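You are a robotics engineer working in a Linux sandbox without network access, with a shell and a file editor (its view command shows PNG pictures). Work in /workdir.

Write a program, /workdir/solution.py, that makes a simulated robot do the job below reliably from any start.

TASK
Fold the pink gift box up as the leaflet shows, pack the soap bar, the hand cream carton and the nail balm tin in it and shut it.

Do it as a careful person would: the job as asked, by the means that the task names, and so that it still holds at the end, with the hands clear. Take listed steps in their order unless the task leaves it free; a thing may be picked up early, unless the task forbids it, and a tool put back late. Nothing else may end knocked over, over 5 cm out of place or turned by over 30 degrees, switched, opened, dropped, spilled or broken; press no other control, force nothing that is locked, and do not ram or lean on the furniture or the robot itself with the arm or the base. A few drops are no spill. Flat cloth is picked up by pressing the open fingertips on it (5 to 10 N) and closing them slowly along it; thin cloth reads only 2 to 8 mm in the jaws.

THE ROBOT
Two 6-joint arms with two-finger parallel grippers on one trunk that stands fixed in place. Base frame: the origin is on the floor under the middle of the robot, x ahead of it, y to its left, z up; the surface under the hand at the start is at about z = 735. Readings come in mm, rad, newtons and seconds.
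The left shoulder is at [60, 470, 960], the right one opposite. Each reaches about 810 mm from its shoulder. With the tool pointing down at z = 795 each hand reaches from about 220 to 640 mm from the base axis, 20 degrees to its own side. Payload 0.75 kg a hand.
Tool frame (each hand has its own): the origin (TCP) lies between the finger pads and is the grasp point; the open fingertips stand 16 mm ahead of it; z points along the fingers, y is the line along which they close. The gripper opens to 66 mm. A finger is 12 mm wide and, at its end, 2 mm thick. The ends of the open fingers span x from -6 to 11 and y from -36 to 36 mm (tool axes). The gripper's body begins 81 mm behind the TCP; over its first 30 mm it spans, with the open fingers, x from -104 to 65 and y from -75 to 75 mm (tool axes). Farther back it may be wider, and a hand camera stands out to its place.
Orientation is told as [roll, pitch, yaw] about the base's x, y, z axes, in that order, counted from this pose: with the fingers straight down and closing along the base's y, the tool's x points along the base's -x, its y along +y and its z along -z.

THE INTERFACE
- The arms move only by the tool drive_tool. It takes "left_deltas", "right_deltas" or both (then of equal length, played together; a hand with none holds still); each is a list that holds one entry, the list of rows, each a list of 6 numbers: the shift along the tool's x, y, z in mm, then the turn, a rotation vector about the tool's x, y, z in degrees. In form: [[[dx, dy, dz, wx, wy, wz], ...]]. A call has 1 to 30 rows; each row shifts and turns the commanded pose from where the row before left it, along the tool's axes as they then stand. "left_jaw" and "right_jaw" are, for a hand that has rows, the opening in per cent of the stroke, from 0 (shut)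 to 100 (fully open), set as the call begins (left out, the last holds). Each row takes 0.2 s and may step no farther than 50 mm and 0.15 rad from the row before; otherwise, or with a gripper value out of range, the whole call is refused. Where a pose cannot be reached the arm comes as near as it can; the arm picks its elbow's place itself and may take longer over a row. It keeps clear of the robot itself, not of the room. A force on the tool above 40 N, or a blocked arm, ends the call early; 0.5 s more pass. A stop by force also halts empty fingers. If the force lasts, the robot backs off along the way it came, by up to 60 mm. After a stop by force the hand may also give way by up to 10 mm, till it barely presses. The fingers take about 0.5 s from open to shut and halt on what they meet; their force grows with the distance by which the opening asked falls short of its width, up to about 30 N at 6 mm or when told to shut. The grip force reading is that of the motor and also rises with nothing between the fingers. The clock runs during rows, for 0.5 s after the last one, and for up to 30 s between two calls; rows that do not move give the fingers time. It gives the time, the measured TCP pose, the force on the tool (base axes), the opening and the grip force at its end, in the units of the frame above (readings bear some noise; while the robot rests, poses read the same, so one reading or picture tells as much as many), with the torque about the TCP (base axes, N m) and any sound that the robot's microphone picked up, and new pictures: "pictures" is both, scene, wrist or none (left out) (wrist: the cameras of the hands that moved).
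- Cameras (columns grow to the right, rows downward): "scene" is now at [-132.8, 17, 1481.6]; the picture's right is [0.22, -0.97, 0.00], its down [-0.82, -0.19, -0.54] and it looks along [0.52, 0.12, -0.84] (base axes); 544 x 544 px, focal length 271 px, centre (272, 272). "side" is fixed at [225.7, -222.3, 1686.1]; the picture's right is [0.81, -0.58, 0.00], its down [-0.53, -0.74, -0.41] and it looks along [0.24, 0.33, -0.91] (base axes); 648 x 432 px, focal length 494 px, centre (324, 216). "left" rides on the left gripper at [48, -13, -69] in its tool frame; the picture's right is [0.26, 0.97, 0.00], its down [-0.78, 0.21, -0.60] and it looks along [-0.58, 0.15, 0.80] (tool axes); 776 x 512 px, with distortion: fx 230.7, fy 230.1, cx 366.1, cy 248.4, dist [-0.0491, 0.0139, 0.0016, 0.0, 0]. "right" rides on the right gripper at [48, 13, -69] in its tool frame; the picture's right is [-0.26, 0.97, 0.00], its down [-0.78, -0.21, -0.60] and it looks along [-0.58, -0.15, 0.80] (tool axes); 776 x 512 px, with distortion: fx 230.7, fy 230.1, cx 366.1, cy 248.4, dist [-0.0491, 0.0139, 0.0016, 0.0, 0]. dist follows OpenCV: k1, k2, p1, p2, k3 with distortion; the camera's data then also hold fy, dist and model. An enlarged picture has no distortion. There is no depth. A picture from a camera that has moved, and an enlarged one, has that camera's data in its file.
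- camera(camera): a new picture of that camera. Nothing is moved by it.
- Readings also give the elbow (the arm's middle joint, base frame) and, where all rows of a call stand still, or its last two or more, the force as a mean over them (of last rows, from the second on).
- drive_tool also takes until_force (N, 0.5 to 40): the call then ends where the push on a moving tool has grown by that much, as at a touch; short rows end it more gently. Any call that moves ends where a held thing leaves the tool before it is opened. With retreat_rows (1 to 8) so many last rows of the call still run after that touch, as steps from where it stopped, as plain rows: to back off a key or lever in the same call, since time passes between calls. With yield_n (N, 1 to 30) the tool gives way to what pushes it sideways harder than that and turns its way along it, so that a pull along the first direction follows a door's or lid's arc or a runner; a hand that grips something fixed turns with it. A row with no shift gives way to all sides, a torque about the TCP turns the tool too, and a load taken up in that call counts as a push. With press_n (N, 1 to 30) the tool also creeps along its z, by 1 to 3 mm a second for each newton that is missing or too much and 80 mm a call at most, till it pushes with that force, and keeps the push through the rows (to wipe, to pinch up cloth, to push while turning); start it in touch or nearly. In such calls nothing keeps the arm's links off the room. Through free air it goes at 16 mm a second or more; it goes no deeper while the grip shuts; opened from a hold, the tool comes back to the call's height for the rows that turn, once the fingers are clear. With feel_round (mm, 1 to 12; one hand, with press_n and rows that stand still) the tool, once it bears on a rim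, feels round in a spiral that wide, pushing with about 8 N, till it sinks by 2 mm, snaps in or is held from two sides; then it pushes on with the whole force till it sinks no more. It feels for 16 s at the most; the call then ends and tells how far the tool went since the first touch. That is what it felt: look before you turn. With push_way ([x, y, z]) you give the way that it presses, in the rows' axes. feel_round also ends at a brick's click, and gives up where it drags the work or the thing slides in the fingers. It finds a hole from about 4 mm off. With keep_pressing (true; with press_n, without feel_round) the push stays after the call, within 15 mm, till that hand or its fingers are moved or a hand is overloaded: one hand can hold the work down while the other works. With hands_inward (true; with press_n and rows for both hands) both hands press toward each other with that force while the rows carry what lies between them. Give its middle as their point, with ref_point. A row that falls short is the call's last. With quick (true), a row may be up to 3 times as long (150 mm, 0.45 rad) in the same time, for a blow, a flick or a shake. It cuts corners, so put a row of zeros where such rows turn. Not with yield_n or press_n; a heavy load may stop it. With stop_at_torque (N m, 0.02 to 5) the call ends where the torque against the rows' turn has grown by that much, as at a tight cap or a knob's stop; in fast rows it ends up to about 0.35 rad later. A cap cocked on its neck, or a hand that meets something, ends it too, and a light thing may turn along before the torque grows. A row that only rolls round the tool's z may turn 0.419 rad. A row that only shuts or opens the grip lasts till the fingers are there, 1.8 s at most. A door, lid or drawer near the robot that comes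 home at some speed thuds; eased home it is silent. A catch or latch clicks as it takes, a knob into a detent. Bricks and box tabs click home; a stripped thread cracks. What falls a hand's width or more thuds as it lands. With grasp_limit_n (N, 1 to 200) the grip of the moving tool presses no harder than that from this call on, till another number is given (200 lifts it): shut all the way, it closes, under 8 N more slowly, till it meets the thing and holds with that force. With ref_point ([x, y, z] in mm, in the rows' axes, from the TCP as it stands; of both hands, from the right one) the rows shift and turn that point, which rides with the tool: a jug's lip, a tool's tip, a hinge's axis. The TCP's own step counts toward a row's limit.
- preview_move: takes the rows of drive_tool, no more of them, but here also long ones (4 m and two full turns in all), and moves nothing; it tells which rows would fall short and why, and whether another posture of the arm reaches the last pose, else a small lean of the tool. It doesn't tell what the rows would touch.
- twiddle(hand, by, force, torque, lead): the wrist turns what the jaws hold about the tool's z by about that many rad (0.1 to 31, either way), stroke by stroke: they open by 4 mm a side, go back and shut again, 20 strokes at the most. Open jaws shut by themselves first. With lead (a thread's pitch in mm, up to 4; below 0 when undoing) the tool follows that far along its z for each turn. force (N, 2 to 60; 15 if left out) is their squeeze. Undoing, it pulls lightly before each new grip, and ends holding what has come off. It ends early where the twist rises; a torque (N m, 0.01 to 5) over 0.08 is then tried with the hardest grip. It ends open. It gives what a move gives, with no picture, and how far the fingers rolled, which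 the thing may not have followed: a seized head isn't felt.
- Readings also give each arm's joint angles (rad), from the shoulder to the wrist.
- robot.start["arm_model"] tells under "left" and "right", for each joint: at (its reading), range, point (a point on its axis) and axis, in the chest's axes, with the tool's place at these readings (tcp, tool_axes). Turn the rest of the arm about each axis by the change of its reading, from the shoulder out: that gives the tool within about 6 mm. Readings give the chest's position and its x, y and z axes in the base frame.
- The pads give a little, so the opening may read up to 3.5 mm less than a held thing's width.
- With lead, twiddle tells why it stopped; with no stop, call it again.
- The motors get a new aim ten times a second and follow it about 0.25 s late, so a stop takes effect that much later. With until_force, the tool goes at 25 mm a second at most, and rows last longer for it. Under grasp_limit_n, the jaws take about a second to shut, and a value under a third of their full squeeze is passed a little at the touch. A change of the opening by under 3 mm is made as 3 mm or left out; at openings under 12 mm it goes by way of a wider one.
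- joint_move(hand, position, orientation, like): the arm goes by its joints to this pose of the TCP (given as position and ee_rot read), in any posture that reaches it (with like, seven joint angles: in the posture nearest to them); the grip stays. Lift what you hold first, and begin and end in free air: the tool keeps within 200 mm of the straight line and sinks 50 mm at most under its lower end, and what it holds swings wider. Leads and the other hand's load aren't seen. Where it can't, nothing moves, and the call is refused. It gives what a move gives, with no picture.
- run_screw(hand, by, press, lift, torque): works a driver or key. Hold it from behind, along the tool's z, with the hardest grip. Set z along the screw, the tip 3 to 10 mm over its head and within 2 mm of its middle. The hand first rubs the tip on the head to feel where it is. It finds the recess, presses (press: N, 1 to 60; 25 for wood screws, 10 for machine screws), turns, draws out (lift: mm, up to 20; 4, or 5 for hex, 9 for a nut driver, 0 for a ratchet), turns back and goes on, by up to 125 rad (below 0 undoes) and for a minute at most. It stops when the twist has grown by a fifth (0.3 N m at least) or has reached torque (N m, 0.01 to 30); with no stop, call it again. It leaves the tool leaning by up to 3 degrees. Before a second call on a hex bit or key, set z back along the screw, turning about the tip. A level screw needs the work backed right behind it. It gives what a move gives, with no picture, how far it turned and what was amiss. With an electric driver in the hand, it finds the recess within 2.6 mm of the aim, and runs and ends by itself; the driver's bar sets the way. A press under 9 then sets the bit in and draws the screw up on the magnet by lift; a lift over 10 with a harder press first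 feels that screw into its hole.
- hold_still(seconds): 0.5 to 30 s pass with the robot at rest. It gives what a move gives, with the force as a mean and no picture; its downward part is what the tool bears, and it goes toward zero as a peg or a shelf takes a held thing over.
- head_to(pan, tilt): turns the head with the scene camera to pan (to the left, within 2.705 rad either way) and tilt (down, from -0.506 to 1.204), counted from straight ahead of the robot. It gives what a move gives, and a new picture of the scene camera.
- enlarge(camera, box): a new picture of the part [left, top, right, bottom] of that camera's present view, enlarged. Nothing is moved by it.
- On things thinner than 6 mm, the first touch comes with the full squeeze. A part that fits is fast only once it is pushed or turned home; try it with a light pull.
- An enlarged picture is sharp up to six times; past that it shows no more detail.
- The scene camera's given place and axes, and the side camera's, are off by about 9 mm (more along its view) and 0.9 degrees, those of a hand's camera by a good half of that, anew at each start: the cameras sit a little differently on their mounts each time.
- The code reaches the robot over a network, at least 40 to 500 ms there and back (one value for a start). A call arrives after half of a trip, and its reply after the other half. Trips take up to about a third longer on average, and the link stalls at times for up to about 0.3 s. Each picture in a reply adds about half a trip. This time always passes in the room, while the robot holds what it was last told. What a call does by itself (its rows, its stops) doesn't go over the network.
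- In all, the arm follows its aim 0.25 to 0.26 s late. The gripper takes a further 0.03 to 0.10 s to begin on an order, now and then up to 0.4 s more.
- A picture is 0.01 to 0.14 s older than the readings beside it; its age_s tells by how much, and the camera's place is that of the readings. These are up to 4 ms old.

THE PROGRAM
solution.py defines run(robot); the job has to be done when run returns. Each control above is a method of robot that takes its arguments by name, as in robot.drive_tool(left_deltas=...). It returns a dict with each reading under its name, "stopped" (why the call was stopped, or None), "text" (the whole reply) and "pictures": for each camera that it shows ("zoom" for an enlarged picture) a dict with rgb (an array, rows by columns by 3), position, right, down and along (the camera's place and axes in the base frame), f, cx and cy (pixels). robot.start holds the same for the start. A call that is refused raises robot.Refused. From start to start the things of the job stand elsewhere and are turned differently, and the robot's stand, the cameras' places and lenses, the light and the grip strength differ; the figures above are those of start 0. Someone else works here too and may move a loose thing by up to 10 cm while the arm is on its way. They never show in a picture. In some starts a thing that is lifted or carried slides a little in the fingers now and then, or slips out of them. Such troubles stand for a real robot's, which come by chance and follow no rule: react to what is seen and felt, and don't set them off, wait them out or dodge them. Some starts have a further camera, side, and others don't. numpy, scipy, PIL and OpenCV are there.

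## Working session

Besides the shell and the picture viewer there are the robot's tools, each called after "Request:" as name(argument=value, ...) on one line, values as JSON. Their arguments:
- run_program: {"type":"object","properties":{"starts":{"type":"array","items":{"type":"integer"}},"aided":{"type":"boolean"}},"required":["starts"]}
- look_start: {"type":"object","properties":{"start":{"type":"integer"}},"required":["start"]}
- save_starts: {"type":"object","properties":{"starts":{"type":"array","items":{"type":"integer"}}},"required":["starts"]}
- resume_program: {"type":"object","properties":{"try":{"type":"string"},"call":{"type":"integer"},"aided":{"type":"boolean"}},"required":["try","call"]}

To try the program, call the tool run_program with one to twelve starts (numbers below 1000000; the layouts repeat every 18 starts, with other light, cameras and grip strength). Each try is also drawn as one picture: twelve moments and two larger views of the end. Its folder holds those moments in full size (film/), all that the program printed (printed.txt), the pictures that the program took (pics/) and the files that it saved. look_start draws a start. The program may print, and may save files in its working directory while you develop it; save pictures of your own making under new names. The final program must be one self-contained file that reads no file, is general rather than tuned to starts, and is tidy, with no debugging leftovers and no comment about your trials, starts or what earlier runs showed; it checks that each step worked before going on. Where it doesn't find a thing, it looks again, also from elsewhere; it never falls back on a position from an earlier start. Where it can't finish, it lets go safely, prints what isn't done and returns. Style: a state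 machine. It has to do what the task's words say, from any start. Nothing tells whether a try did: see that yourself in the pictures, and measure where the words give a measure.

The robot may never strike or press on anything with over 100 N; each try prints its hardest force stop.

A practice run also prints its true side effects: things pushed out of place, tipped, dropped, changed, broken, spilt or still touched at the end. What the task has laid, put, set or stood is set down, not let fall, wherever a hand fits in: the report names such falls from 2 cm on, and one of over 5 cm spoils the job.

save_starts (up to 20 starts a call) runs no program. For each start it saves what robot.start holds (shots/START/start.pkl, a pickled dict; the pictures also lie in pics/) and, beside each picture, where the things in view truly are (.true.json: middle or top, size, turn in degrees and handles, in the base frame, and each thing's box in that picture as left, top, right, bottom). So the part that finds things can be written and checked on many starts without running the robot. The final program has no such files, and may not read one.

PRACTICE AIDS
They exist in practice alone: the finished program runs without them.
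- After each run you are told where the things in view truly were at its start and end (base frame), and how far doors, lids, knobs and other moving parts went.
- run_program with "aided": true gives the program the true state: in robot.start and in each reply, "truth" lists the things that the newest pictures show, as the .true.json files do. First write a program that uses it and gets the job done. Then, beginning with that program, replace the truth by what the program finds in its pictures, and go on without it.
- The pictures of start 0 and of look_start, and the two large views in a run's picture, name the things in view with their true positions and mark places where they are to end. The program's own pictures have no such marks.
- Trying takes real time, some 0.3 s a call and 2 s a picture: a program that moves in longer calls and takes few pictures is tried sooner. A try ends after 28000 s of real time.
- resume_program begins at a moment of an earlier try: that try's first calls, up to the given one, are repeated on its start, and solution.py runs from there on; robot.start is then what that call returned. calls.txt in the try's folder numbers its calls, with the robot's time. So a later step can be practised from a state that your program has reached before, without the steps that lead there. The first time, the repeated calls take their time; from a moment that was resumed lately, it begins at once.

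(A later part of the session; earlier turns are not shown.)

```bash
cd /workdir && cat src/m_job.py
```

```text
# ---------------------------------------------------------------- doing one step

FEW_STATIONS, ALL_STATIONS = ([box_pose(*station) for station in product(
    range(267, 451, 12 * step), range(-84, 421, 16 * step), range(-172, 21, 8 * step))] for step in (2, 1))
EASY, DRAG_COST, HOPELESS = 7.0, 3.0, 40.0


class Worker(Finder):
    """Does a move where the box lies, or first drags the box to a place that suits the move better."""

    def __init__(self, robot):
        super().__init__(robot)
        self.home, self.tries, self.alarmed = None, Counter(), False

    def attempt(self, *moves):
        """Does the easiest of the moves, or a drag in its stead, and looks at the outcome."""
        cost, plans, move = min(((*self.team(move, self.carton.pose, HOPELESS), move) for move in moves),
                                key=lambda choice: choice[0])
        self.say(move.what, "costs", round(cost, 1))
        cost += HOPELESS * self.is_trapped()
        if cost > EASY and any(self.carton.angles[wall] > 60 for wall in SIDES):
            plans = self.find_station(move, FEW_STATIONS, min(cost - DRAG_COST, HOPELESS)) or plans \
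                or self.find_station(move, ALL_STATIONS, HOPELESS)
        if not plans:
            raise Trouble(f"no hand can {move.what}")
        self.report(plans)
        self.tries[plans[0].move.what] += 1
        self.guesses = [outcome.at(self.carton.pose @ outcome.pose) for outcome in plans[0].move.outcomes] + [self.carton]
        plans[0].move.perform(self, *plans)
        self.alarmed = False
        self.step_back(plans[0].arm)

    def step_back(self, first):
        self.park(first, self.other(first))
        self.look()
        if self.is_open():
            self.find_things()

    def is_open(self):
        return self.carton.angles["back"] + self.carton.angles["lid"] < 95

    def let_go(self):
        """Lets go of whatever the hands hold and backs them off; gives the higher hand."""
        arms = sorted(self.arms.values(), key=lambda arm: -arm.true_pose()(TIP)[2])
        for arm in arms:
            pose, arm.laden = arm.true_pose(), False
            if pose(TIP)[2] < TABLE + 180:
                self.move(arm, jaw=max(arm.gap + 8, 16), push=NO_PUSH, rest=3, grasp_limit_n=FULL_GRIP)
                self.move(arm, drawn_back(pose, 35).shifted(25 * UP), speed=8)
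        return arms[0]

    def is_trapped(self, panels=PANELS):
        """Whether the tray lies on the blank."""
        return bool(self.tray.pose) and self.tray.solid().distance(self.carton.points(panels)) < 2

    def pulling_free(self, stations):
        """The places that pull on the part of the blank under the tray; a hand's hold is too weak to twist it free."""
        points = self.carton.points()
        caught = points[[self.tray.solid().distances(points).argmin()]]
        grips = [side_of(wall) * HALF_X * X_AXIS for wall in SIDES if self.carton.angles[wall] > 60]
        return [place for place in stations if (cdist(place(grips), caught) > cdist(self.carton.pose(grips), caught) + 25).all()]

    def crowding(self, points, margin):
        """For each fixture and for the table's edge, how many of the points come within the margin."""
        return np.array([(fixture.distances(points) < margin).sum() for fixture in self.fixtures.values()]
                        + [(on_grid(self.brink, points[points[:, 2] < TABLE + 8]) < margin).sum()])

    def find_station(self, move, stations, limit):
        """The plan for dragging the box to a near place where the move costs less than the limit."""
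        points, best, patience = self.box.points()[::3], [], 150
        tray = self.carton.pose.inv() @ self.tray.pose if self.is_trapped() else None
        stations = self.pulling_free(stations) if tray else stations
        twists = np.reshape([self.home.twist_to(place) for place in stations], (-1, 6))
        tolls = (twists[:, :3] ** 2).sum(1) / 130 ** 2 + 0.7 * twists[:, 5] ** 2
        for i in np.argsort(tolls):
            toll, place = tolls[i], stations[i]
            if toll >= limit or not patience:
                break
            if self.free(place(points[::8])) < 8 or self.crowding(place(points), 8).any():
                continue
            patience -= bool(best)
            cost = toll + self.team(move, place, limit - toll)[0]
            lane = cost < limit and self.find_lane(points, place)
            if lane:
                extra, plans = self.team(drag(self.box, lane, tray), self.carton.pose, min(HOPELESS, (limit - cost) / 0.2))
                if plans:
                    limit, best = cost + 0.2 * extra - 0.7, plans
                    self.say("station", xyy(place), round(toll, 1), round(cost - toll, 1), round(extra, 1), len(stations))
        return best

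    def find_lane(self, points, goal):
        """Places in the box frame that lead to the goal, along which the box runs into nothing."""
        here = self.carton.pose
        twist, shares = here.twist_to(goal), np.linspace(0, 1, 11)
        for hub, haste in product((60, 220, -100), (1, 2.5, 0.4)):
            hub = hub * Y_AXIS
            lane = [tool_pose(here(hub) + (goal(hub) - here(hub)) * share, rot(twist[3:] * share ** haste) @ here.R, hub)
                    for share in shares]
            if (np.diff([self.crowding(place(points), 4) for place in lane], axis=0) <= 0).all():
                return [here.inv() @ place for place in lane]
        return None

    def approach(self, plan, load=()):
        """Takes a hand to the start of a plan. The plan follows the box if that has shifted a little meanwhile."""
        self.travel(plan.arm, plan.path[0], None if len(load) else plan.way.gaps[0], load)
        tracker = plan.move.in_sight and self.tracker(self.carton)
        if tracker and len(tracker.features(self.carton)[0]) > 70:
            found = tracker.refine(tracker.slide(self.carton), [])
            shift = np.linalg.norm((found.pose @ plan.way.poses[1]).p - plan.poses[1].p)
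            self.hovered(tracker, found, shift)
            if shift < 8 and tracker.agreement(found) > 0.45:
                self.carton = max((self.carton, found), key=tracker.score)
            elif not self.alarmed:
                self.alarmed = True
                raise Trouble("the box is no longer where it was")
        plan.place = self.carton.pose
        return plan.poses


# ---------------------------------------------------------------- the job

EARS = [f"{side} {end} ear" for side in SIDES for end in ("front", "back")]
WINGS = [f"{side} wing" for side in SIDES]


class Job(Worker):
    """The states of the job. Each does one step and returns the next state; it moves on once its result is seen."""

    def short(self, names, angle):
        return [name for name in names if self.carton.angles[name] < angle]

    def survey(self):
        for arm in self.arms.values():
            arm.mount = find_mount(self.robot.start["pictures"][arm.side], arm.sign)[0]
            arm.errors = np.zeros_like(arm.errors)
        self.park(*self.arms.values())
        self.head_error = Pose()
        self.turn_head(0.05, 0.92)
        view = self.zoom(vec(560, 120, TABLE), 640)
        self.carton = Carton(find_blank(view)[0])
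        self.fixtures["easel"] = Solid(find_easel(view)[0](EASEL))
        if not self.calibrate():
            raise Trouble("the cameras don't agree on the blank")
        self.home = self.carton.pose
        view = self.zoom(vec(560, 120, TABLE), 640)
        self.fixtures["easel"] = Solid(find_easel(view)[0](EASEL))
        self.brink, self.head.grey = find_brink(view), find_grey(view)
        self.find_things()
        return self.fold_side_walls

    def fold_side_walls(self):
        walls = self.short(SIDES, 78)
        if not walls:
            return self.fold_ears
        free = [wall for wall in walls if not self.is_trapped([wall, wall + " front ear", wall + " back ear"])]
        self.attempt(*[Fold(self.box, wall, 150, 27.5) for wall in free or walls])
        return self.fold_side_walls

    def fold_ears(self):
        ears = self.short(EARS, 78)
        if not ears:
            return self.fold_front_wall
        self.attempt(*[Lead.swivel(self.box, ear, 148) for ear in ears])
        return self.fold_ears

    def fold_front_wall(self):
        angles = self.carton.angles
        if angles["front"] == 90 and (self.clicks or self.tries["roll the front wall in"] > 2):
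            return self.fold_back_wall
        if angles["front"] < 22:
            self.attempt(Lead.tip_forward(self.box, 66))
        elif angles["rim"] + angles["inner"] < 25:
            self.attempt(Curl(self.box))
        else:
            self.attempt(Roll(self.box))
        return self.fold_front_wall

    def fold_back_wall(self):
        if self.carton.angles["floor"] > 25:
            return self.fold_wings_and_flap
        self.attempt(Lead.rock("fold the back wall", self.box, 86, 42))
        return self.fold_back_wall

    def fold_wings_and_flap(self):
        moves = [Fold(self.box, wing, 162, 34) for wing in self.short(WINGS, 88)] \
            or [Fold(self.box, flap, 112, 22) for flap in self.short(["flap"], 56)]
        if not moves:
            return self.set_upright
        self.attempt(*moves)
        return self.fold_wings_and_flap

    def set_upright(self):
        if not self.carton.angles["floor"]:
            return self.pack_gifts
        self.attempt(Lead.rock("set the box upright", self.box, 0))
        return self.set_upright

    def is_packed(self, gift):
        """Whether a gift lies in the box, clear of where the lid's wings and flap go, as far as that could be mended."""
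        if not gift.seat:
            return False
        corners = gift.seat(gift.corners)[:, :2]
        return np.abs(corners - np.clip(corners, *FLOOR_SPACE)).max() < 5.5 or self.tries["shift the " + gift.name] > 1

    def pack_gifts(self):
        for gift in self.gifts:
            if not gift.seen:
                self.seek(gift)
        gift = next((gift for gift in self.gifts if not self.is_packed(gift)), None)
        if not gift:
            return self.shut_lid
        self.tries["shift the " + gift.name] += bool(gift.seat)
        packed = [Solid(other.seat(other.corners)) for other in self.gifts if other.seat and other is not gift]
        shunned = self.carton.pose(inside_points(self.box, packed))
        picks = sorted((self.team(Pick(gift, side, shunned), gift.pose) for side in SIDES), key=lambda pick: pick[0])
        self.say("picks", [(float(round(cost, 1)), plans and (plans[0].arm.side, plans[0].way.pitch)) for cost, plans in picks])
        moves = [Place(self.box, gift, plans[0], packed) for cost, plans in picks if cost < picks[0][0] + 3]
        if not moves:
            raise Trouble(f"no hand reaches the {gift.name}")
        self.attempt(*moves)
        return self.pack_gifts

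    def shut_lid(self):
        self.attempt(Shut(self.box))
        if self.is_open():
            return self.pack_gifts
        return self.shut_lid if self.short(["back", "lid"], 82) else None


STEPS = {"survey": "finding the things", "fold_side_walls": "the side walls", "fold_ears": "the ears",
         "fold_front_wall": "the front wall", "fold_back_wall": "the back wall", "fold_wings_and_flap": "the lid's wings and flap",
         "set_upright": "setting the box upright", "pack_gifts": "packing the gifts", "shut_lid": "shutting the lid"}
MOST_VISITS, MOST_TROUBLES = 30, 7


def run(robot):
    job = Job(robot)
    state, trouble, visits, troubles = job.survey, None, Counter(), Counter()
    while state and visits[state] < MOST_VISITS and troubles[state] < MOST_TROUBLES:
        visits[state] += 1
        try:
            if trouble and state != job.survey:
                job.step_back(job.let_go())
            state, trouble = state(), None
        except (Trouble, robot.Refused) as error:
            trouble = error
            troubles[state] += 1
    if state:
        with suppress(Trouble, robot.Refused):
            first = job.let_go()
            job.park(first, job.other(first))
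        left = list(STEPS.values())[list(STEPS).index(state.__name__):]
        print(f"Not done: {', '.join(left)} ({trouble or 'a step kept failing'}).")
    else:
        print("The box is folded, packed and shut.")
```

```bash
cd /workdir && cat src/k_watch.py src/e_box.py
```

```text
# ---------------------------------------------------------------- looking

# Where a hand looks at the flat blank from: place in the box frame, lean away from the shoulder, lean aside, roll.
VIEWPOINTS = [((0, 90, 190), 15, 0, 0), ((-30, 60, 110), 20, 0, -60), ((10, 90, 120), 10, 25, 60),
              ((-50, 60, 110), 10, -25, 0), ((0, 130, 100), -5, 0, 0), ((50, 40, 120), 32, 12, 25)]


class Watcher(Planner):
    """Takes pictures and brings the arms and all cameras into one frame."""

    def __init__(self, robot):
        super().__init__(robot)
        self.head = View(robot.start["pictures"]["scene"])
        self.head_error = Pose()
        self.guesses = []
        for arm in self.arms.values():
            arm.lens = View(robot.start["pictures"][arm.side])

    def turn_head(self, pan, tilt):
        self.head = View(self.note(self.robot.head_to(pan=pan, tilt=tilt))["pictures"]["scene"])

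    def zoom(self, point, reach):
        """An enlarged scene picture that shows `reach` mm round a point, less the dark platform that would overexpose it."""
        pose = self.head_error @ self.head.pose
        left, top, right, bottom = self.head.window(point, reach, pose)
        deck = self.head.project([(DECK_FRONT, point[1] + aside, DECK) for aside in (-reach, reach)], pose)[:, 1].max()
        rise = np.clip(bottom - deck - 2, 0, top)
        return View(self.enlarged("scene", (left, top - rise, right, bottom - rise)), pose, self.head.grey)

    def enlarged(self, camera, box):
        return self.robot.enlarge(camera=camera, box=[int(edge) for edge in box])["pictures"]["zoom"]

    def glance(self, arm):
        """The upper half of a hand camera's view, joined from two crops: the dark fingers would overexpose the whole."""
        focal, centre, size = 300.0, vec(520, 345), (1080, 380)
        colours = weights = 1e-6
        for box in ((0, 0, 420, 277), (356, 0, 776, 277)):
            picture = self.enlarged(arm.side, box)
            scale = focal / picture["f"]
            warp = np.c_[scale * np.eye(2), centre - 0.5 - scale * (vec(picture["cx"], picture["cy"]) - 0.5)]
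            weight = np.float32(np.bartlett(picture["rgb"].shape[1])[:, None] * np.ones(picture["rgb"].shape))
            colours = colours + cv2.warpAffine(weight * picture["rgb"], warp, size)
            weights = weights + cv2.warpAffine(weight, warp, size)
        return View({**picture, "rgb": np.uint8(colours / weights), "f": focal, "cx": centre[0], "cy": centre[1]},
                    arm.camera_pose(), arm.lens.grey)

    def peer(self, arm, point, reach):
        """An enlarged picture of a hand camera that shows `reach` mm round a point."""
        pose = arm.camera_pose()
        return View(self.enlarged(arm.side, arm.lens.window(point, reach, pose)), pose, arm.lens.grey)

    def tracker(self, carton, reach=250):
        points = carton.points()
        middle = np.maximum((points.min(0) + points.max(0)) / 2, (DECK_FRONT + 160, -np.inf, 0))
        return Tracker(self.zoom(middle, reach), [self.bulk(arm) for arm in self.arms.values()])

    def look(self):
        """Finds the box again: as the last move should have left it, as it was before, or somewhere round there."""
        guesses = self.guesses or [self.carton]
        belief = Belief(guesses)
        for reach in (380, 380, 480):
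            tracker = self.tracker(guesses[0])
            best = tracker.best([tracker.fit(guess, belief) for guess in guesses], belief)
            best = best.bent(LOCKED) if best.angles["front"] > 83 else best  # only the tabs can hold it that steep
            self.seen(tracker, best, guesses)
            if tracker.agreement(best) > 0.6:
                self.carton, self.guesses = best, []
                return
            tracker = self.tracker(guesses[0], reach)
            guesses = sorted((tracker.refine(tracker.slide(guess, reach / 3, reach / 48), []) for guess in guesses),
                             key=tracker.score, reverse=True)
        raise Trouble("the box can't be made out")

    def sight_blank(self, view):
        """A camera's pose in the frame of the flat blank with its weight, or None."""
        fits = [(box, *fit_flat(view, box, (30, 20, 12, 6, 3, 3))) for box in (self.carton.pose, find_blank(view)[0]) if box]
        box, pose, weight, count = max(fits, key=lambda fit: fit[3])
        self.say([fit[3] for fit in fits])
        return (box.inv() @ pose, weight) if count > 60 else None

    def visit(self, arm, point, away, aside, roll):
        """Takes a hand to a viewpoint, or as near to it as it reaches well."""
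        bearing = bearing_of(point - arm.pivots[1])
        ways = []
        for back in range(-60, 300, 30):
            R = turn(UP, bearing) @ turn((1, 0, 0), aside) @ turn((0, 1, 0), -away - back / 10) \
                @ turn(UP, arm.sign * roll) @ TOOL_DOWN
            pose = tool_pose(point - back * pointing(bearing), R)
            ways.append(Way([self.carton.pose.inv() @ pose], FULL_GAP, (back / 80) ** 2))
        plans = self.team(Move("look", ways, [Stage.of(self.box)], sides=[arm.side]), self.carton.pose)[1]
        for plan in plans:
            self.travel(arm, plan.path[0], FULL_GAP)
        return bool(plans)

    def fit_arms(self, sightings, guess):
        """Fits both arms' errors and the blank's place to the cameras' poses over the blank."""
        arms = list(self.arms.values())

        def unpack(x):
            box = guess.nudged(vec(20 * x[0], 20 * x[1], 0, 0, 0, 0.025 * x[2]))
            return box, dict(zip(arms, x[3:].reshape(2, -1) * ERROR_SPREAD))

        def misfit(x):
            box, errors = unpack(x)
            return np.concatenate([weight @ arm.camera_pose(q, errors[arm]).twist_to(box @ pose)
                                   for arm, q, pose, weight in sightings] + [x])
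        start = np.concatenate([guess.twist_to(self.carton.pose)[[0, 1, 5]] / (20, 20, 0.025)]
                               + [arm.errors / ERROR_SPREAD for arm in arms])
        fit = least_squares(misfit, start, loss="soft_l1", f_scale=2.0, max_nfev=10)
        box, errors = unpack(fit.x)
        self.carton = Carton(box)
        for arm in arms:
            arm.errors = errors[arm]
        return np.sqrt((fit.fun[:6 * len(sightings)].reshape(-1, 6) ** 2).mean(1))

    def calibrate(self):
        """Measures the arms and the scene camera against the flat blank; tells whether all of it agrees."""
        guess, sightings = self.carton.pose, []
        for arm in self.arms.values():
            greys = []
            for spot, *angles in VIEWPOINTS:
                view = self.visit(arm, self.carton.pose(vec(arm.sign, 1, 1) * spot), *angles) and self.glance(arm)
                sighting = view and self.sight_blank(view)
                if sighting:
                    greys.append(find_grey(view))
                    arm.lens.grey = np.median(greys, axis=0)
                    sightings.append((arm, arm.q, *sighting))
                    misses = self.fit_arms(sightings, guess)
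                    self.say("cal", arm.side, view.pose.twist_to(self.carton.pose @ sighting[0])[:3], misses)
            self.park(arm)
            if sightings and misses.max() > 3:
                del sightings[misses.argmax()]
                misses = self.fit_arms(sightings, guess)
            if sum(sighting[0] is arm for sighting in sightings) < 4:
                return False
        view = self.zoom(self.carton.pose((0, 70, 0)), 250)
        sighting = self.sight_blank(view)
        if sighting:
            self.head_error = self.carton.pose @ sighting[0] @ view.pose.inv()
        return bool(sighting) and misses.max() < 4


# ---------------------------------------------------------------- the blank
# Box frame: origin on the table under the floor's middle, x to the right, y toward the lid.

CARD = 1.5
HALF_X, HALF_Y, HEIGHT = 86.0, 59.5, 52.0
SET_SHARE = 0.615  # the share of a bend that a crease keeps


def both_halves(half):
    return half + [(-x, y) for x, y in reversed(half)]


def make_panels():
    """name: (parent, a point of the hinge, the hinge's axis, outline in the flat blank)."""
    panels = {
        "floor": (None, (0, 59.5), (-1, 0), both_halves([(86, -59.5), (86, 59.5)])),
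        "front": ("floor", (0, -59.5), (-1, 0), both_halves([(86, -111.5), (86, -59.5)])),
        "rim": ("front", (0, -111.5), (-1, 0), both_halves([(84.4, -116.2), (84.4, -111.5)])),
        "inner": ("rim", (0, -116.2), (-1, 0), both_halves([(31, -167.1), (33, -169.2), (63, -169.2), (65, -167.1),
                                                             (82, -167.1), (84.4, -116.2)])),
        "back": ("floor", (0, 59.5), (1, 0), both_halves([(86, 59.5), (86, 111.5)])),
        "lid": ("back", (0, 111.5), (1, 0), both_halves([(82.6, 111.5), (82.6, 224)])),
        "flap": ("lid", (0, 224), (1, 0), both_halves([(78.5, 224), (66.6, 269.3)])),
    }
    for side, s in (("left", -1), ("right", 1)):
        def mirrored(outline, sy=1):
            return [(s * x, sy * y) for x, y in outline][::s * sy]
        ear = [(88, 57.2), (137.2, 57.2), (137.3, 96.2), (127.3, 116.4), (88, 116.4)]
        wing = [(82.6, 117.2), (92.5, 119.9), (100.4, 125.2), (107.6, 132.9), (115.9, 144.4), (127.6, 167.3),
                (127.6, 203), (82.6, 220.5)]
        wall = [(86, -57.2), (138.5, -57.2), (138.5, 57.2), (86, 57.2)]
        panels[side] = ("floor", (s * 86, 0), (0, -s), mirrored(wall))
        panels[side + " front ear"] = (side, (0, -57.2), (-1, 0), mirrored(ear, -1))
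        panels[side + " back ear"] = (side, (0, 57.2), (1, 0), mirrored(ear))
        panels[side + " wing"] = ("lid", (s * 82.6, 0), (0, -s), mirrored(wing))
    return panels


PANELS = make_panels()
OUTLINE = np.array(both_halves([
    (31, -167.1), (33, -169.2), (63, -169.2), (65, -167.1), (82, -167.1), (84.4, -116.6), (88, -116.4),
    (127.3, -116.4), (137.3, -96.2), (137.2, -57), (138.5, -57), (138.5, 57), (137.2, 57), (137.3, 96.2),
    (127.3, 116.4), (88, 116.4), (82.6, 117.2), (92.5, 119.9), (100.4, 125.2), (107.6, 132.9), (115.9, 144.4),
    (127.6, 167.3), (127.6, 203), (82.6, 220.5), (78.5, 224), (66.6, 269.3)]))


def outline_samples(polygon, step=4.0):
    """Points along a counter-clockwise polygon, clear of its corners, with the edges' directions."""
    points, directions = [], []
    for a, b in zip(polygon, np.roll(polygon, -1, 0)):
        length = np.linalg.norm(b - a)
        if length > 8:
            for share in np.linspace(2.5 / length, 1 - 2.5 / length, max(2, int(length / step))):
                points.append(a + (b - a) * share)
                directions.append((b - a) / length)
    return np.array(points), np.array(directions)


def box_pose(x, y, yaw):
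    return Pose((x, y, TABLE), turn(UP, yaw))


def panel_points(outline):
    """Points on a panel: close together along its rim, wider apart inside."""
    outline = np.array(outline, float)
    rim = [a + (b - a) * share for a, b in zip(outline, np.roll(outline, -1, 0))
           for share in np.arange(0, 1, 4 / max(4, np.linalg.norm(b - a)))]
    (x0, y0), (x1, y1) = outline.min(0), outline.max(0)
    inside = [(x, y) for x in np.arange(x0 + 5, x1, 9) for y in np.arange(y0 + 5, y1, 9)
              if cv2.pointPolygonTest(outline.astype(np.float32), (x, y), True) > 2]
    return np.c_[rim + inside, np.zeros(len(rim + inside))]


PANEL_POINTS = {name: panel_points(panel[3]) for name, panel in PANELS.items()}
PANEL_EDGES = {name: ConvexHull(panel[3]).equations for name, panel in PANELS.items()}


class Carton:
    """The box: its place and the angle of each crease, from 0 (flat) to 90 degrees (folded).

    The floor's angle is that by which the box is rocked back onto its lid."""

    def __init__(self, pose, angles=None):
        self.pose = pose
        self.angles = dict(angles or dict.fromkeys(PANELS, 0.0))
        self.frames = {None: pose @ Pose(UP * CARD / 2)}

    def bent(self, changes):
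        return Carton(self.pose, {**self.angles, **changes})

    def at(self, pose):
        return Carton(pose, self.angles)

    def frame(self, name):
        """Takes a panel's points of the flat blank to where they are now."""
        if name not in self.frames:
            parent, point, axis, _ = PANELS[name]
            self.frames[name] = self.frame(parent) @ pivot(vec(*point, 0), vec(*axis, 0), self.angles[name])
        return self.frames[name]

    def points(self, names=PANELS):
        return np.vstack([self.frame(name)(PANEL_POINTS[name]) for name in names])

    def unhidden(self, points, eye):
        """Which points no panel hides from an eye."""
        seen = np.ones(len(points), bool)
        for name, sides in PANEL_EDGES.items():
            back = self.frame(name).inv()
            local, source = back(points), back(eye)
            hits = local[:, :2] + (source - local)[:, :2] * (local[:, 2:] / (local[:, 2:] - source[2]))
            seen &= (local[:, 2] * np.sign(source[2]) > -0.5) | (hits @ sides[:, :2].T + sides[:, 2] > 1.5).any(1)
        return seen


def fit_flat(view, box, radii):
    """The camera's pose from the flat blank's outline: pose, weight matrix, number of edge points met."""
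    flat, directions = outline_samples(OUTLINE)
    points = box(np.c_[flat, np.full(len(flat), CARD)])
    onward = points + np.c_[directions, np.zeros(len(flat))] @ box.R.T
    x = np.zeros(6)
    for radius in radii:
        pose = view.pose.nudged(x)
        uv = view.project(points, pose)
        normals = unit(view.project(onward, pose) - uv + 1e-9)[:, ::-1] * (-1, 1)
        offsets = np.arange(-radius - 4, radius + 4.1, 0.5)
        lines = uv[:, None] + offsets[:, None] * normals[:, None]
        pink, light = view.sample(view.pink, lines), view.sample(view.light, lines)
        drop = (pink[:, 4:-12] + pink[:, 6:-10] - pink[:, 10:-6] - pink[:, 12:-4]) / 2
        drop[(light[:, 16:] < 80) | (light[:, :-16] < 80)] = 0
        strength, shift = steepest(drop, offsets[8:-8])
        seen = (strength > 0.018) & view.shows(points, pose, radius + 4)
        edges = uv + shift[:, None] * normals

        def misfit(x):
            across = ((view.project(points[seen], view.pose.nudged(x)) - edges[seen]) * normals[seen]).sum(1)
            return np.r_[across, x[:3] / 30, x[3:] / 0.1]
        fit = least_squares(misfit, x, loss="soft_l1" if radius > 6 else "cauchy", f_scale=max(0.5, radius / 8),
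                            x_scale=[1, 1, 1, 0.005, 0.005, 0.005])
        x = fit.x
    spread = 0.25 * np.linalg.inv(fit.jac.T @ fit.jac) + np.diag([0.3] * 3 + [0.001] * 3) ** 2
    return view.pose.nudged(x), np.linalg.cholesky(np.linalg.inv(spread)).T, int((np.abs(fit.fun[:-6]) < 1).sum())
```

```bash
cd /workdir && cat src/j_track.py; cat dev/devkit.py; cat tmp/h1.py; ls runs/066_start67; cat runs/066_start67/out.txt | head -40
```

```text
# ---------------------------------------------------------------- following the box in the pictures

def edge_samples(name):
    """Points on a panel's cut edges and on its own crease, each with a step onward and one outward, and which lie on the crease."""
    points, directions = outline_samples(np.array(PANELS[name][3], float))

    def on_crease(panel):
        _, point, axis, outline = PANELS[panel]
        along = np.array(outline) @ axis
        return (np.abs((points - point) @ axis[::-1]) < 0.1) & (along.min() < points @ axis) & (points @ axis < along.max())
    own = ~np.any([on_crease(child) & (PANELS[child][0] == name) for child in PANELS], axis=0)
    samples = np.stack([points, points + directions, points + directions[:, ::-1] * (1, -1) * ~on_crease(name)[:, None]], 1)
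    return np.pad(samples[own], ((0, 0), (0, 0), (0, 1))), on_crease(name)[own]


EDGE_SAMPLES = {name: edge_samples(name) for name in PANELS if name != "floor"}
FACE_SAMPLES = {name: points[(points[:, :2] @ PANEL_EDGES[name][:, :2].T + PANEL_EDGES[name][:, 2] < -4).all(1)][::2]
                for name, points in PANEL_POINTS.items()}
CREASES = [name for name in PANELS if name not in ("floor", "inner")]


def with_crease(carton, name, angle):
    """The rim's two creases count as one, and a box that lies on its back rocks with the back crease."""
    if name == "rim":
        return curled(carton, carton.angles["front"], min(angle, 180))
    return carton.bent({"floor": angle, name: angle} if name == "back" and carton.angles["floor"] else {name: angle})


def crease_of(carton, name):
    return carton.angles[name] + (name == "rim") * carton.angles["inner"]


class Belief:
    """What is known of the creases before looking. The first guess is the expected one; where guesses differ, a crease is loose."""

    def __init__(self, guesses):
        self.expected = guesses[0]
        self.loose = [name for name in CREASES if np.ptp([crease_of(guess, name) for guess in guesses]) > 1]

    def creases(self, carton):
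        """The creases worth measuring: not those that were never bent, nor those that the tabs hold."""
        angles = carton.angles
        return [name for name in CREASES if not (angles["front"] == 90 and name in LOCKED)
                and (name in self.loose or angles[PANELS[name][0] if "ear" in name else name] > 8)]

    def favour(self, carton):
        """A loose crease is likeliest as expected, and else rather low; the others have hardly moved."""
        total = 0.0
        for name in CREASES:
            angle = crease_of(carton, name)
            off = angle - crease_of(self.expected, name)
            total += 5 * np.exp(-(off / 12) ** 2) - angle / 25 if name in self.loose else -1.5 * np.log1p((off / 6) ** 2)
        return total


class Tracker:
    """Fits the box's place and creases to the edges and the pink of one picture."""

    def __init__(self, view, bulks):
        self.view, self.eye, self.balls = view, view.pose.p, np.vstack(bulks) - view.pose.p
        logs = np.log(view.smooth + 50)
        down, right = np.gradient(logs, axis=(0, 1))
        tensor = cv2.GaussianBlur(np.dstack([(down * down).sum(2), (right * down).sum(2), (right * right).sum(2)]), (0, 0), 0.8)
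        energy = tensor[..., 0] + tensor[..., 2] + 1e-9
        step, ridge = (cv2.morphologyEx(image, cv2.MORPH_TOPHAT, np.ones((5, 5))) for image in (np.sqrt(energy), logs[..., 1]))
        low, high = np.percentile(view.pink, (25, 93))
        self.sharp = np.dstack([tensor * (step / (step + 0.015) / energy)[..., None], ridge ** 2 / (ridge ** 2 + 0.008)])
        self.soft = 2 * cv2.GaussianBlur(self.sharp, (0, 0), 3)
        self.pink = np.float32(np.clip((view.pink - low) / (high - low) / 0.25 - 1, 0, 1))

    def unhidden(self, points):
        """Which points are in the picture and behind neither the platform nor an arm."""
        rays = points - self.eye
        over_deck = self.eye[0] + rays[:, 0] * np.minimum(1, (DECK - self.eye[2]) / rays[:, 2])
        along = unit(rays) @ self.balls.T
        behind = (self.balls ** 2).sum(1) - along ** 2 < (np.resize(RADII, len(self.balls)) + 6) ** 2
        return self.view.shows(points) & (over_deck > DECK_FRONT + 6) & ~behind.any(1)

    def edges(self, carton):
        """Points along all edges, on the card's face that is toward the camera or else on top of it."""
        edges = []
        for name, (samples, _) in EDGE_SAMPLES.items():
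            frame = carton.frame(name)
            facing = np.clip(4 * unit(self.eye - frame(samples[0, 0])) @ frame.R[:, 2], -1, 1)
            sideways = 1 - np.maximum(0, (samples[:, 2:] - samples[:, :1]) @ frame.R[2])
            edges.append(frame(samples + facing * sideways[..., None] * CARD / 2 * UP))
        return np.vstack(edges)

    def visible(self, carton, edges):
        seen = np.concatenate([~on_crease | (carton.angles[name] > 25) for name, (_, on_crease) in EDGE_SAMPLES.items()])
        return seen & carton.unhidden(edges[:, 0], self.eye) & self.unhidden(edges[:, 0])

    def features(self, carton):
        """The points on edges and on faces that the camera should see."""
        edges = self.edges(carton)
        faces = np.vstack([carton.frame(name)(points) for name, points in FACE_SAMPLES.items()])
        return edges[self.visible(carton, edges)], faces[self.unhidden(faces)]

    @staticmethod
    def sample(image, uv):
        return cv2.remap(image, np.float32(uv - 0.5).reshape(-1, uv.shape[-2], 2), None, cv2.INTER_LINEAR)

    def along(self, edges, image, offsets=0):
        """How clearly the picture has these edges; a cut edge that faces up shows as a bright line."""
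        uv = self.view.project(edges[..., :2, :])
        x, y = np.moveaxis(unit(uv[..., 1, :] - uv[..., 0, :] + 1e-9), -1, 0)
        yy, xy, xx, ridge = np.moveaxis(self.sample(image, uv[..., 0, :] + offsets), -1, 0)
        return yy * x * x - 2 * xy * x * y + xx * y * y + ridge * np.maximum(0, edges[..., 2, 2] - edges[..., 0, 2])

    def support(self, edges, faces, image):
        return self.along(edges, image), self.sample(self.pink, self.view.project(faces))

    def score(self, carton):
        edges, faces = self.features(carton)
        if min(len(edges), len(faces)) < 5:
            return -np.inf
        lines, pinks = self.support(edges, faces, self.sharp)
        seen = unit(edges[:, 0] - self.eye) * np.linalg.norm(carton.pose.p - self.eye)
        crowd = np.maximum(0, 1 - cdist(seen, seen) / 5).sum(1)
        return ((lines - 0.2) / crowd).sum() + 0.3 * (pinks - 1).sum()

    def agreement(self, carton):
        """The share of the expected edges that the picture shows."""
        edges, faces = self.features(carton)
        return (self.support(edges, faces, self.sharp)[0] > 0.35).mean() if min(len(edges), len(faces)) > 20 else 0.0

    def slide(self, carton, reach=24, step=4):
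        """The best place on a grid of shifts and turns; a turn counts by its way 150 mm from the middle."""
        edges, faces = self.features(carton)
        steps = np.arange(-reach, reach + 1, step)
        shifts, best = np.array(list(product(steps, steps, [0]))), (-np.inf, Pose())
        for way in steps if min(len(edges), len(faces)) > 20 else ():
            spin = pivot(edges[:, 0].mean(0), UP, np.degrees(way / 150))
            lines, pinks = self.support(spin(edges[::3]) + shifts[:, None, None], spin(faces[::5]) + shifts[:, None], self.soft)
            scores = lines.mean(1) + 0.3 * pinks.mean(1)
            best = max(best, (scores.max(), spin.shifted(shifts[scores.argmax()])), key=lambda fit: fit[0])
        return carton.at(best[1] @ carton.pose)

    def best(self, cartons, belief):
        return max(cartons, key=lambda carton: self.score(carton) + belief.favour(carton))

    def bend(self, carton, name, reach, belief):
        """The box with the best angle of one crease."""
        angles = crease_of(carton, name) + np.arange(-reach, reach + 1, 2)
        angles = [angle for angle in angles if -30 * ("ear" in name) <= angle <= 180] + [crease_of(belief.expected, name)]
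        return self.best([with_crease(carton, name, angle) for angle in angles], belief)

    def refine(self, carton, creases):
        """Moves the box and the given creases together until its edges lie on the nearest ones of the picture."""
        def changed(x):
            moved = carton.at(carton.pose.nudged(vec(x[0], x[1], 0, 0, 0, x[2] / 150)))
            for name, turned in zip(creases, x[3:]):
                moved = with_crease(moved, name, crease_of(carton, name) + turned)
            return moved
        x = np.zeros(3 + len(creases))
        for radius in (6, 3, 2):
            edges = self.edges(changed(x))
            seen, uv = self.visible(changed(x), edges), self.view.project(edges)
            normals, offsets = unit(uv[:, 1] - uv[:, 0] + 1e-9)[:, ::-1] * (1, -1), np.arange(-radius - 0.5, radius + 0.6, 0.5)
            strength, shift = steepest(self.along(edges[:, None], self.sharp, offsets[:, None] * normals[:, None]), offsets)
            seen, targets = seen & (strength > 0.3), uv[:, 0] + shift[:, None] * normals

            def misfit(x):
                across = ((self.view.project(self.edges(changed(x))[:, 0]) - targets) * normals).sum(1)
                return np.r_[across[seen], x[:3] / 30, np.tile(x[3:] / 10, 8)]
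            x = least_squares(misfit, x, loss="cauchy", f_scale=radius / 3, max_nfev=6).x
        return changed(x)

    def fit(self, guess, belief):
        """The box near a guess, though its loose creases may stand at any angle."""
        creases = belief.creases(guess)
        carton = self.refine(self.slide(guess), [])
        for name in creases:
            carton = self.bend(carton, name, 70, belief) if name in belief.loose else carton
        carton = self.refine(carton, creases)
        for name in creases:
            carton = self.bend(carton, name, 14, belief)
        return self.refine(carton, [])


import pickle,time,traceback
np.set_printoptions(suppress=True,linewidth=200,precision=1)
OUT=open('out.txt','w')
def say(*a): print(*[round(float(x),1) if isinstance(x,(float,np.floating)) else x for x in a],file=OUT); OUT.flush()
Motion.say=lambda s,*a:None if a[0]=='search' and float(a[-1])>0.35 and s.robot.n>60 else say(*a)
NAMES={'pink gift box '+k:v for k,v in {'left side':'left','right side':'right','front wall':'front','wall top':'rim','inner wall':'inner','back wall':'back','lid':'lid','lid flap':'flap','left lid wing':'left wing','right lid wing':'right wing','left front ear':'left front ear','right front ear':'right front ear','left back ear':'left back ear','right back ear':'right back ear'}.items()}
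def xyy(p): return np.r_[p.p[:2],bearing_of(p.R[:,0])]
def brief(ang): return ' '.join(f"{''.join(w[0] for w in k.split()) if ' ' in k else k[:3]}={ang[k]:.0f}" for k in PANELS if abs(ang.get(k,0))>1.5)
class Count:
    def __init__(s,r,n=0): s._r=r; s.n=n; s.start=r.start; s.Refused=r.Refused; s.last=r.start; s.T={t['name']:t for t in r.start.get('truth',[])}; s.clock=0
    def __getattr__(s,k):
        f=getattr(s._r,k)
        def g(**kw):
            s.n+=1; r=s.last=f(**kw); s.clock=r.get('clock',s.clock)
            s.T.update({t['name']:t for t in r.get('truth') or []})
            for sd in SIDES:
                if np.linalg.norm(r.get(sd+'_wrist_force',0))>32: say('FORCE',s.n,sd,np.array(r[sd+'_wrist_force']))
            if r.get('heard'): say('SOUND',s.n,r['heard'])
            if r.get('stopped') or 'out of reach' in r.get('text',''): say('HALT',s.n,r['stopped'],[l for l in r['text'].split('\n') if 'reach' in l])
            return r
        return g
def _plain(o,memo,skip=('robot','reply','rgb','smooth','light','pink')):
    if isinstance(o,dict): return {'__d':[(_plain(k,memo,skip),_plain(v,memo,skip)) for k,v in o.items()]}
    if isinstance(o,(list,tuple)): return type(o)(_plain(v,memo,skip) for v in o)
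    if type(o).__name__ in globals() and hasattr(o,'__dict__') and not isinstance(o,np.ndarray):
        if id(o) in memo: return {'__r':id(o)}
        memo[id(o)]=1
        return {'__c':type(o).__name__,'id':id(o),'v':_plain({k:v for k,v in o.__dict__.items() if k not in skip},memo,skip)}
    return o
def _build(o,memo):
    if isinstance(o,dict):
        if '__d' in o: return {_build(k,memo):_build(v,memo) for k,v in o['__d']}
        if '__r' in o: return memo[o['__r']]
        x=memo[o['id']]=object.__new__(globals()[o['__c']]); x.__dict__.update(_build(o['v'],memo)); return x
    if isinstance(o,(list,tuple)): return type(o)(_build(v,memo) for v in o)
    return o
def dump(m,name):
    import zlib
    open(f'ck_{name}_{m.robot.n}.pkl','wb').write(zlib.compress(pickle.dumps(_plain({k:(np.uint8(np.minimum(v,40)) if k=='brink' else v) for k,v in m.__dict__.items() if k not in('robot','reply')},{}))))
def resume(cls,robot):
    import base64,zlib
    m=cls.__new__(cls); m.__dict__.update(_build(pickle.loads(zlib.decompress(base64.b64decode(CK))),{})); m.robot=Count(robot,CKN); m.tries=Counter(m.tries); m.tally=[]; return m
def keep(name,view,extra=None):
    d={k:getattr(view,k) for k in('focal','centre','dist')}; d.update(p=view.pose.p,R=view.pose.R,png=cv2.imencode('.png',view.rgb)[1],extra=extra)
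    open(name+'.pkl','wb').write(pickle.dumps(d))
def report(s,plans):
    s.what=plans[0].move.what; s.tally=getattr(s,'tally',[])+[s.what]
    if s.tally.count(s.what)>(12 if 'move the box'==s.what else 4 if isinstance(plans[0].move,Fold) else 2): raise RuntimeError('too many tries')
    for p in plans: say('  ',s.robot.n,'t=%d'%s.robot.clock,'cpu=%d'%time.process_time(),p.move.what,p.arm.side,p.cost+p.tightness,{k:v for k,v in p.way.__dict__.items() if np.isscalar(v) and k!='effort'},p.way.poses[1](TIP).round().astype(int),p.way.poses[1].R[:2,2])
Motion.report=report
Motion.measured=Motion.probe=Motion.seen=lambda s,*a:None
def why(j,move,place,n=2):
    say('why',move.what,'squeeze',j.free(place(move.swept)))
    for side in move.sides:
        arm=j.arms[side]; costs,paths,elbows=j.reach(move,place,arm); rows=[]
        for i in np.argsort(costs)[:min(150,np.isfinite(costs).sum())]:
            p=Plan(arm,move,move.ways[i],place,paths[i],elbows[i],costs[i]); T=[]
            for pose,gap,bulk,st in zip(p.way.poses,p.way.gaps,p.bulk,move.stages):
                fa=bulk[-7:]
                T.append([pose(BODY_POINTS)[:,2].min()-6,j.free((place@pose)(hand_points(round(gap))),move.meets)-4,j.free(fa)-FOREARM+5,hand_distance(pose,gap,st.shunned)*2-2,hand_distance(pose,gap,st.everything,False)-4,cdist(fa,place(st.everything[::8])).min(initial=120)-FOREARM])
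            rows.append((np.min(T),p,np.array(T)))
        say(' ',side,'reachable',np.isfinite(costs).sum(),'of',len(costs))
        for r,p,T in sorted(rows,key=lambda x:-x[0])[:n]: say('   ',p.cost,p.way.poses[1](TIP),p.way.poses[1].R[:,2],'table,fix,forefix,finger,body,fore',T.min(0),T.argmin(0))
def truth_carton(T,old):
    ang={NAMES[n]:t['now'] for n,t in T.items() if n in NAMES}; b=T.get('pink gift box')
    c=Carton(Pose(),{**old.angles,**ang}); obs=[]
    if b: c.angles['floor']=c.angles['back'] if b['tilt']>10 and abs(b['tilt']-c.angles['back'])<4 else 0
    for n,t in T.items():
        k=NAMES.get(n,'')
        if k in('front','back','lid','left','right') or 'ear' in k:
            o=np.array(PANELS[k][3]); obs.append((c.frame(k)(vec(*(o.min(0)+o.max(0))/2,0)),vec(*t['centre'])))
    if len(obs)<2: return c.at(old.pose)
    A,B=np.array(obs).swapaxes(0,1)
    return c.at(box_pose(*least_squares(lambda x:(box_pose(*x)(A)-B)[:,:2].ravel(),xyy(old.pose)).x))
def truth_of(reply): return {t['name']:t for t in reply.get('truth') or []}
def probe(s,arm,*tag):
    gap,force=arm.gap,s.carton.pose.R.T@arm.force
    s.robot.camera(camera=arm.side)
    T=truth_of(s.robot.last); b=T.get('pink gift box'); inv=s.carton.pose.inv()@s.M
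    say('    ',*tag,'gap',gap,'F',force,'|',b and (inv(b['centre']),b['tilt']),brief({NAMES[n]:t['now'] for n,t in T.items() if n in NAMES}),
        [(n[:4],(arm.true_pose().inv()@s.M)(t['centre']),round((t['yaw']-bearing_of(arm.true_pose().R[:,1]))%180-90),t['tilt']) for n,t in T.items() if 'gift' not in n and np.linalg.norm(s.M(t['centre'])-arm.true_pose().p)<60])
class Aided(Job):
    M=None
    def probe(s,arm,*tag):
        row=['    ',*tag,'gap',arm.gap,'F',s.carton.pose.R.T@arm.force]
        if tag[0] in('ajar','ready','in','off'):
            snap(s,tag[0],(0,0,60),150); T=truth_of(s.robot.last)
            if T: c=truth_carton(T,s.carton.at(s.M.inv()@s.carton.pose)); row=['    ',tag[0],brief({k:c.angles[k] for k in('back','lid','flap','left wing','right wing')}),xyy(s.carton.pose.inv()@s.M@c.pose),(s.carton.pose.inv()@arm.true_pose())(TIP)]
        say(*row)
    def shot(s,view,name,**extra):
        keep(f'{name}_{s.robot.n:04d}',view,dict(T=truth_of(s.robot.last),M=(s.M.p,s.M.R),balls=[s.bulk(a) for a in s.arms.values()],box=(xyy(s.carton.pose),s.carton.angles),**extra))
    def seen(s,t,best,guesses):
        T=truth_of(s.robot.last)
        if s.M is None: s.M=s.carton.pose@truth_carton(T,s.carton).pose.inv()
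        s.shot(t.view,'look',what=getattr(s,'what',''),guesses=[(xyy(g.pose),g.angles) for g in guesses],best=(xyy(best.pose),best.angles))
        true=truth_carton(T,best.at(s.M.inv()@best.pose)); true=true.at(s.M@true.pose)
        say('  -> moved',xyy(guesses[0].pose.inv()@best.pose),'%.2f'%t.agreement(best),brief({k:v for k,v in best.angles.items() if abs(v-guesses[-1].angles[k])>3}),*(['| err',xyy(true.pose.inv()@best.pose),brief({k:d for k in PANELS if abs(d:=best.angles[k]-true.angles[k])>3})] if T else []))
    def hovered(s,t,found,shift):
        s.shot(t.view,'hover',what=s.what); T=truth_of(s.robot.last); true=s.M@truth_carton(T,found.at(s.M.inv()@found.pose)).pose
        if shift>1.2 or t.agreement(found)<0.7: say('    hover',len(t.features(found)[0]),'%.2f'%t.agreement(found),xyy(s.carton.pose.inv()@found.pose),'err',xyy(true.inv()@found.pose))
    def measured(s,g,view,guess,fits):
        t=truth_of(s.robot.last).get(g.name); M=s.M or Pose(); hand=view.size[0]>600
        if s.M: s.shot(view,'gift',name_=g.name,guess=(guess.p,guess.R),stance=g.stance,laden=any(a.laden for a in s.arms.values()))
        sh,st,p=max(fits,key=lambda f:f[0])
        say('     hand' if hand else '     scene',g.name[:4],*['%.2f'%f[0] for f in fits[:2]],*(['in box',xyy(s.carton.pose.inv()@p)] if s.is_in_box(p) else []),*(['moved',(guess.inv()@p).p] if hand else []),
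            *(['err',p((0,0,g.size[2]/2))-M(t['centre']),0 if g.round else (xyy(p)[2]-xyy(M)[2]-t['yaw']+90)%180-90,t['tilt']] if t else []))
def drive(j,state,stop=None,most=22):
    count={}; trouble=None
    while state and state.__name__!=stop:
        n=state.__name__; count[n]=count.get(n,0)+1
        if n!='survey' and not trouble: dump(j,n)
        if count[n]>most: say('GIVING UP in',n); return
        try:
            if trouble and n!='survey': j.step_back(j.let_go())
            state,trouble=state(),None
            if n=='survey': j.look()
        except (Trouble,j.robot.Refused) as e:
            say('TROUBLE',j.robot.n,e); count[n]+=4; trouble=e
    say('END',j.robot.n,j.robot.clock,time.process_time())
def whyteam(j,move,place):
    say('at',xyy(place))
    for side in move.sides:
        arm=j.arms[side]; works=[p for p in j.rank(move,place,arm) if j.tightness(p)<99]
        for h,sl in move.helpers if works else ():
            hs=[p for p in j.rank(h,place,j.other(arm)) if j.tightness(p)<99]
            b=max([(apart(p.bulk,w.bulk[sl]),p,w) for p in hs for w in works[:12]],key=lambda k:k[0],default=None)
            say(' ',side,'works',len(works),min(w.cost+w.tightness for w in works),h.what,len(hs),b and (round(b[0],1),b[1].way.poses[1](TIP),b[1].way.poses[1].R[:,2],round(b[1].cost,1),b[2].way.poses[1].R[:,2]))
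        if not works: say(' ',side,'no work; ranked',len(j.rank(move,place,arm)))
View.grey=1.0; Thing.fallen=False
def snap(j,name,spot=(0,-80,40),reach=130):
    cv2.imwrite(f'snap_{j.robot.n:04d}_{name}.png',j.zoom(j.carton.pose(spot),reach).rgb[...,::-1])
import sys; sys.path.insert(0,'/workdir/tmp')
from env import *
import zlib,re,os
def ckload(f):
    ns={}; src=open('/workdir/dev/devkit.py').read(); exec(src[src.index('def _build'):src.index('def dump')],globals())
    m=Job.__new__(Job); m.__dict__.update(_build(pickle.loads(zlib.decompress(open(f,'rb').read())),{})); return m
def cks(d): return sorted(glob.glob(d+'/ck_*.pkl'),key=lambda f:int(re.search(r'_(\d+)\.pkl',f)[1]))
if __name__=='__main__':
  ims=[]
  for s,n in ((69,927),(61,787),(61,812),(66,1005),(66,967),(41,804)):
    d=f'/workdir/runs/066_start{s}'; f=min(glob.glob(d+'/gift_*.pkl'),key=lambda f:abs(int(f[-8:-4])-n)); v,e=kept(f); j=ckload(cks(d)[-1])
    side='left' if (s,n) in((61,812),(66,1005)) else 'right'
    v.grey=j.arms[side].lens.grey; g=[g for g in make_gifts() if g.name==e['name_']][0]; guess=Pose(*e['guess'])
    sh=g.shade(v,np.linalg.norm(guess.p-v.pose.p)); c=v.project(guess((0,0,g.size[2]))+np.array([(a,b,0) for a in(-10,10) for b in(-10,10)]))
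    print(f[-25:],np.round(v.grey,2).tolist(),[np.round(v.sample(g.tint(v,w),c),2).tolist() for w,_,_ in g.tints],v.rgb[int(c[0,1]),int(c[0,0])])
    ims.append(cv2.resize(np.vstack([v.rgb[...,::-1],np.uint8(np.dstack([sh*127+128]*3))]),(210,280),interpolation=cv2.INTER_AREA))
  tile(ims,6)
calls.txt
film
film.png
out.txt
pics
printed.txt
solution.py
[157, 157]
cal left [ 8.6 16.6  1.4] [6.2]
[105, 105]
cal left [-0.4 -9.2 -2.4] [0.7 0.6]
[151, 151]
cal left [ 5.8  1.8 -0.2] [1.4 0.4 0.6]
[129, 129]
cal left [-4.8  0.7  1.4] [2.  1.2 1.2 1. ]
[96, 96]
cal left [0.  2.5 1.3] [1.7 1.3 1.7 1.  0.7]
[126, 126]
cal left [ 0.3 -0.4  0.4] [1.7 1.4 1.5 1.1 1.  0.9]
[23, 42]
[22, 23]
[47, 35]
[7, 7]
[10, 7]
[84, 41]
cal right [15.7 -1.9  8.4] [ 1.5  1.5  1.8  1.2  0.9  1.  22.1]
TROUBLE 42 the cameras don't agree on the blank
[158, 158]
cal left [ 9.6 16.6  1.5] [6.6]
[108, 108]
cal left [  0.1 -10.9  -3. ] [0.6 0.6]
[150, 150]
cal left [4.6 3.7 0.6] [1.3 0.7 0.7]
[130, 130]
cal left [-4.4  0.6  1.1] [1.9 1.5 1.4 1. ]
[93, 93]
cal left [0.4 1.7 0.5] [1.7 1.4 1.6 1.  0.9]
[126, 126]
cal left [-0.4  0.2 -0.2] [1.7 1.6 1.7 1.1 1.1 0.8]
[80, 56]
cal right [11.6 -1.3  3.6] [1.5 1.7 1.9 1.3 1.1 1.  3.2]
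[19, 13]
[44, 34]
[16, 13]
[0, 0]
[76, 82]
cal right [-1006.4    91.4    30.5] [ 1.8  1.7  1.6  1.   1.2  0.9 12.8 65.5]
```

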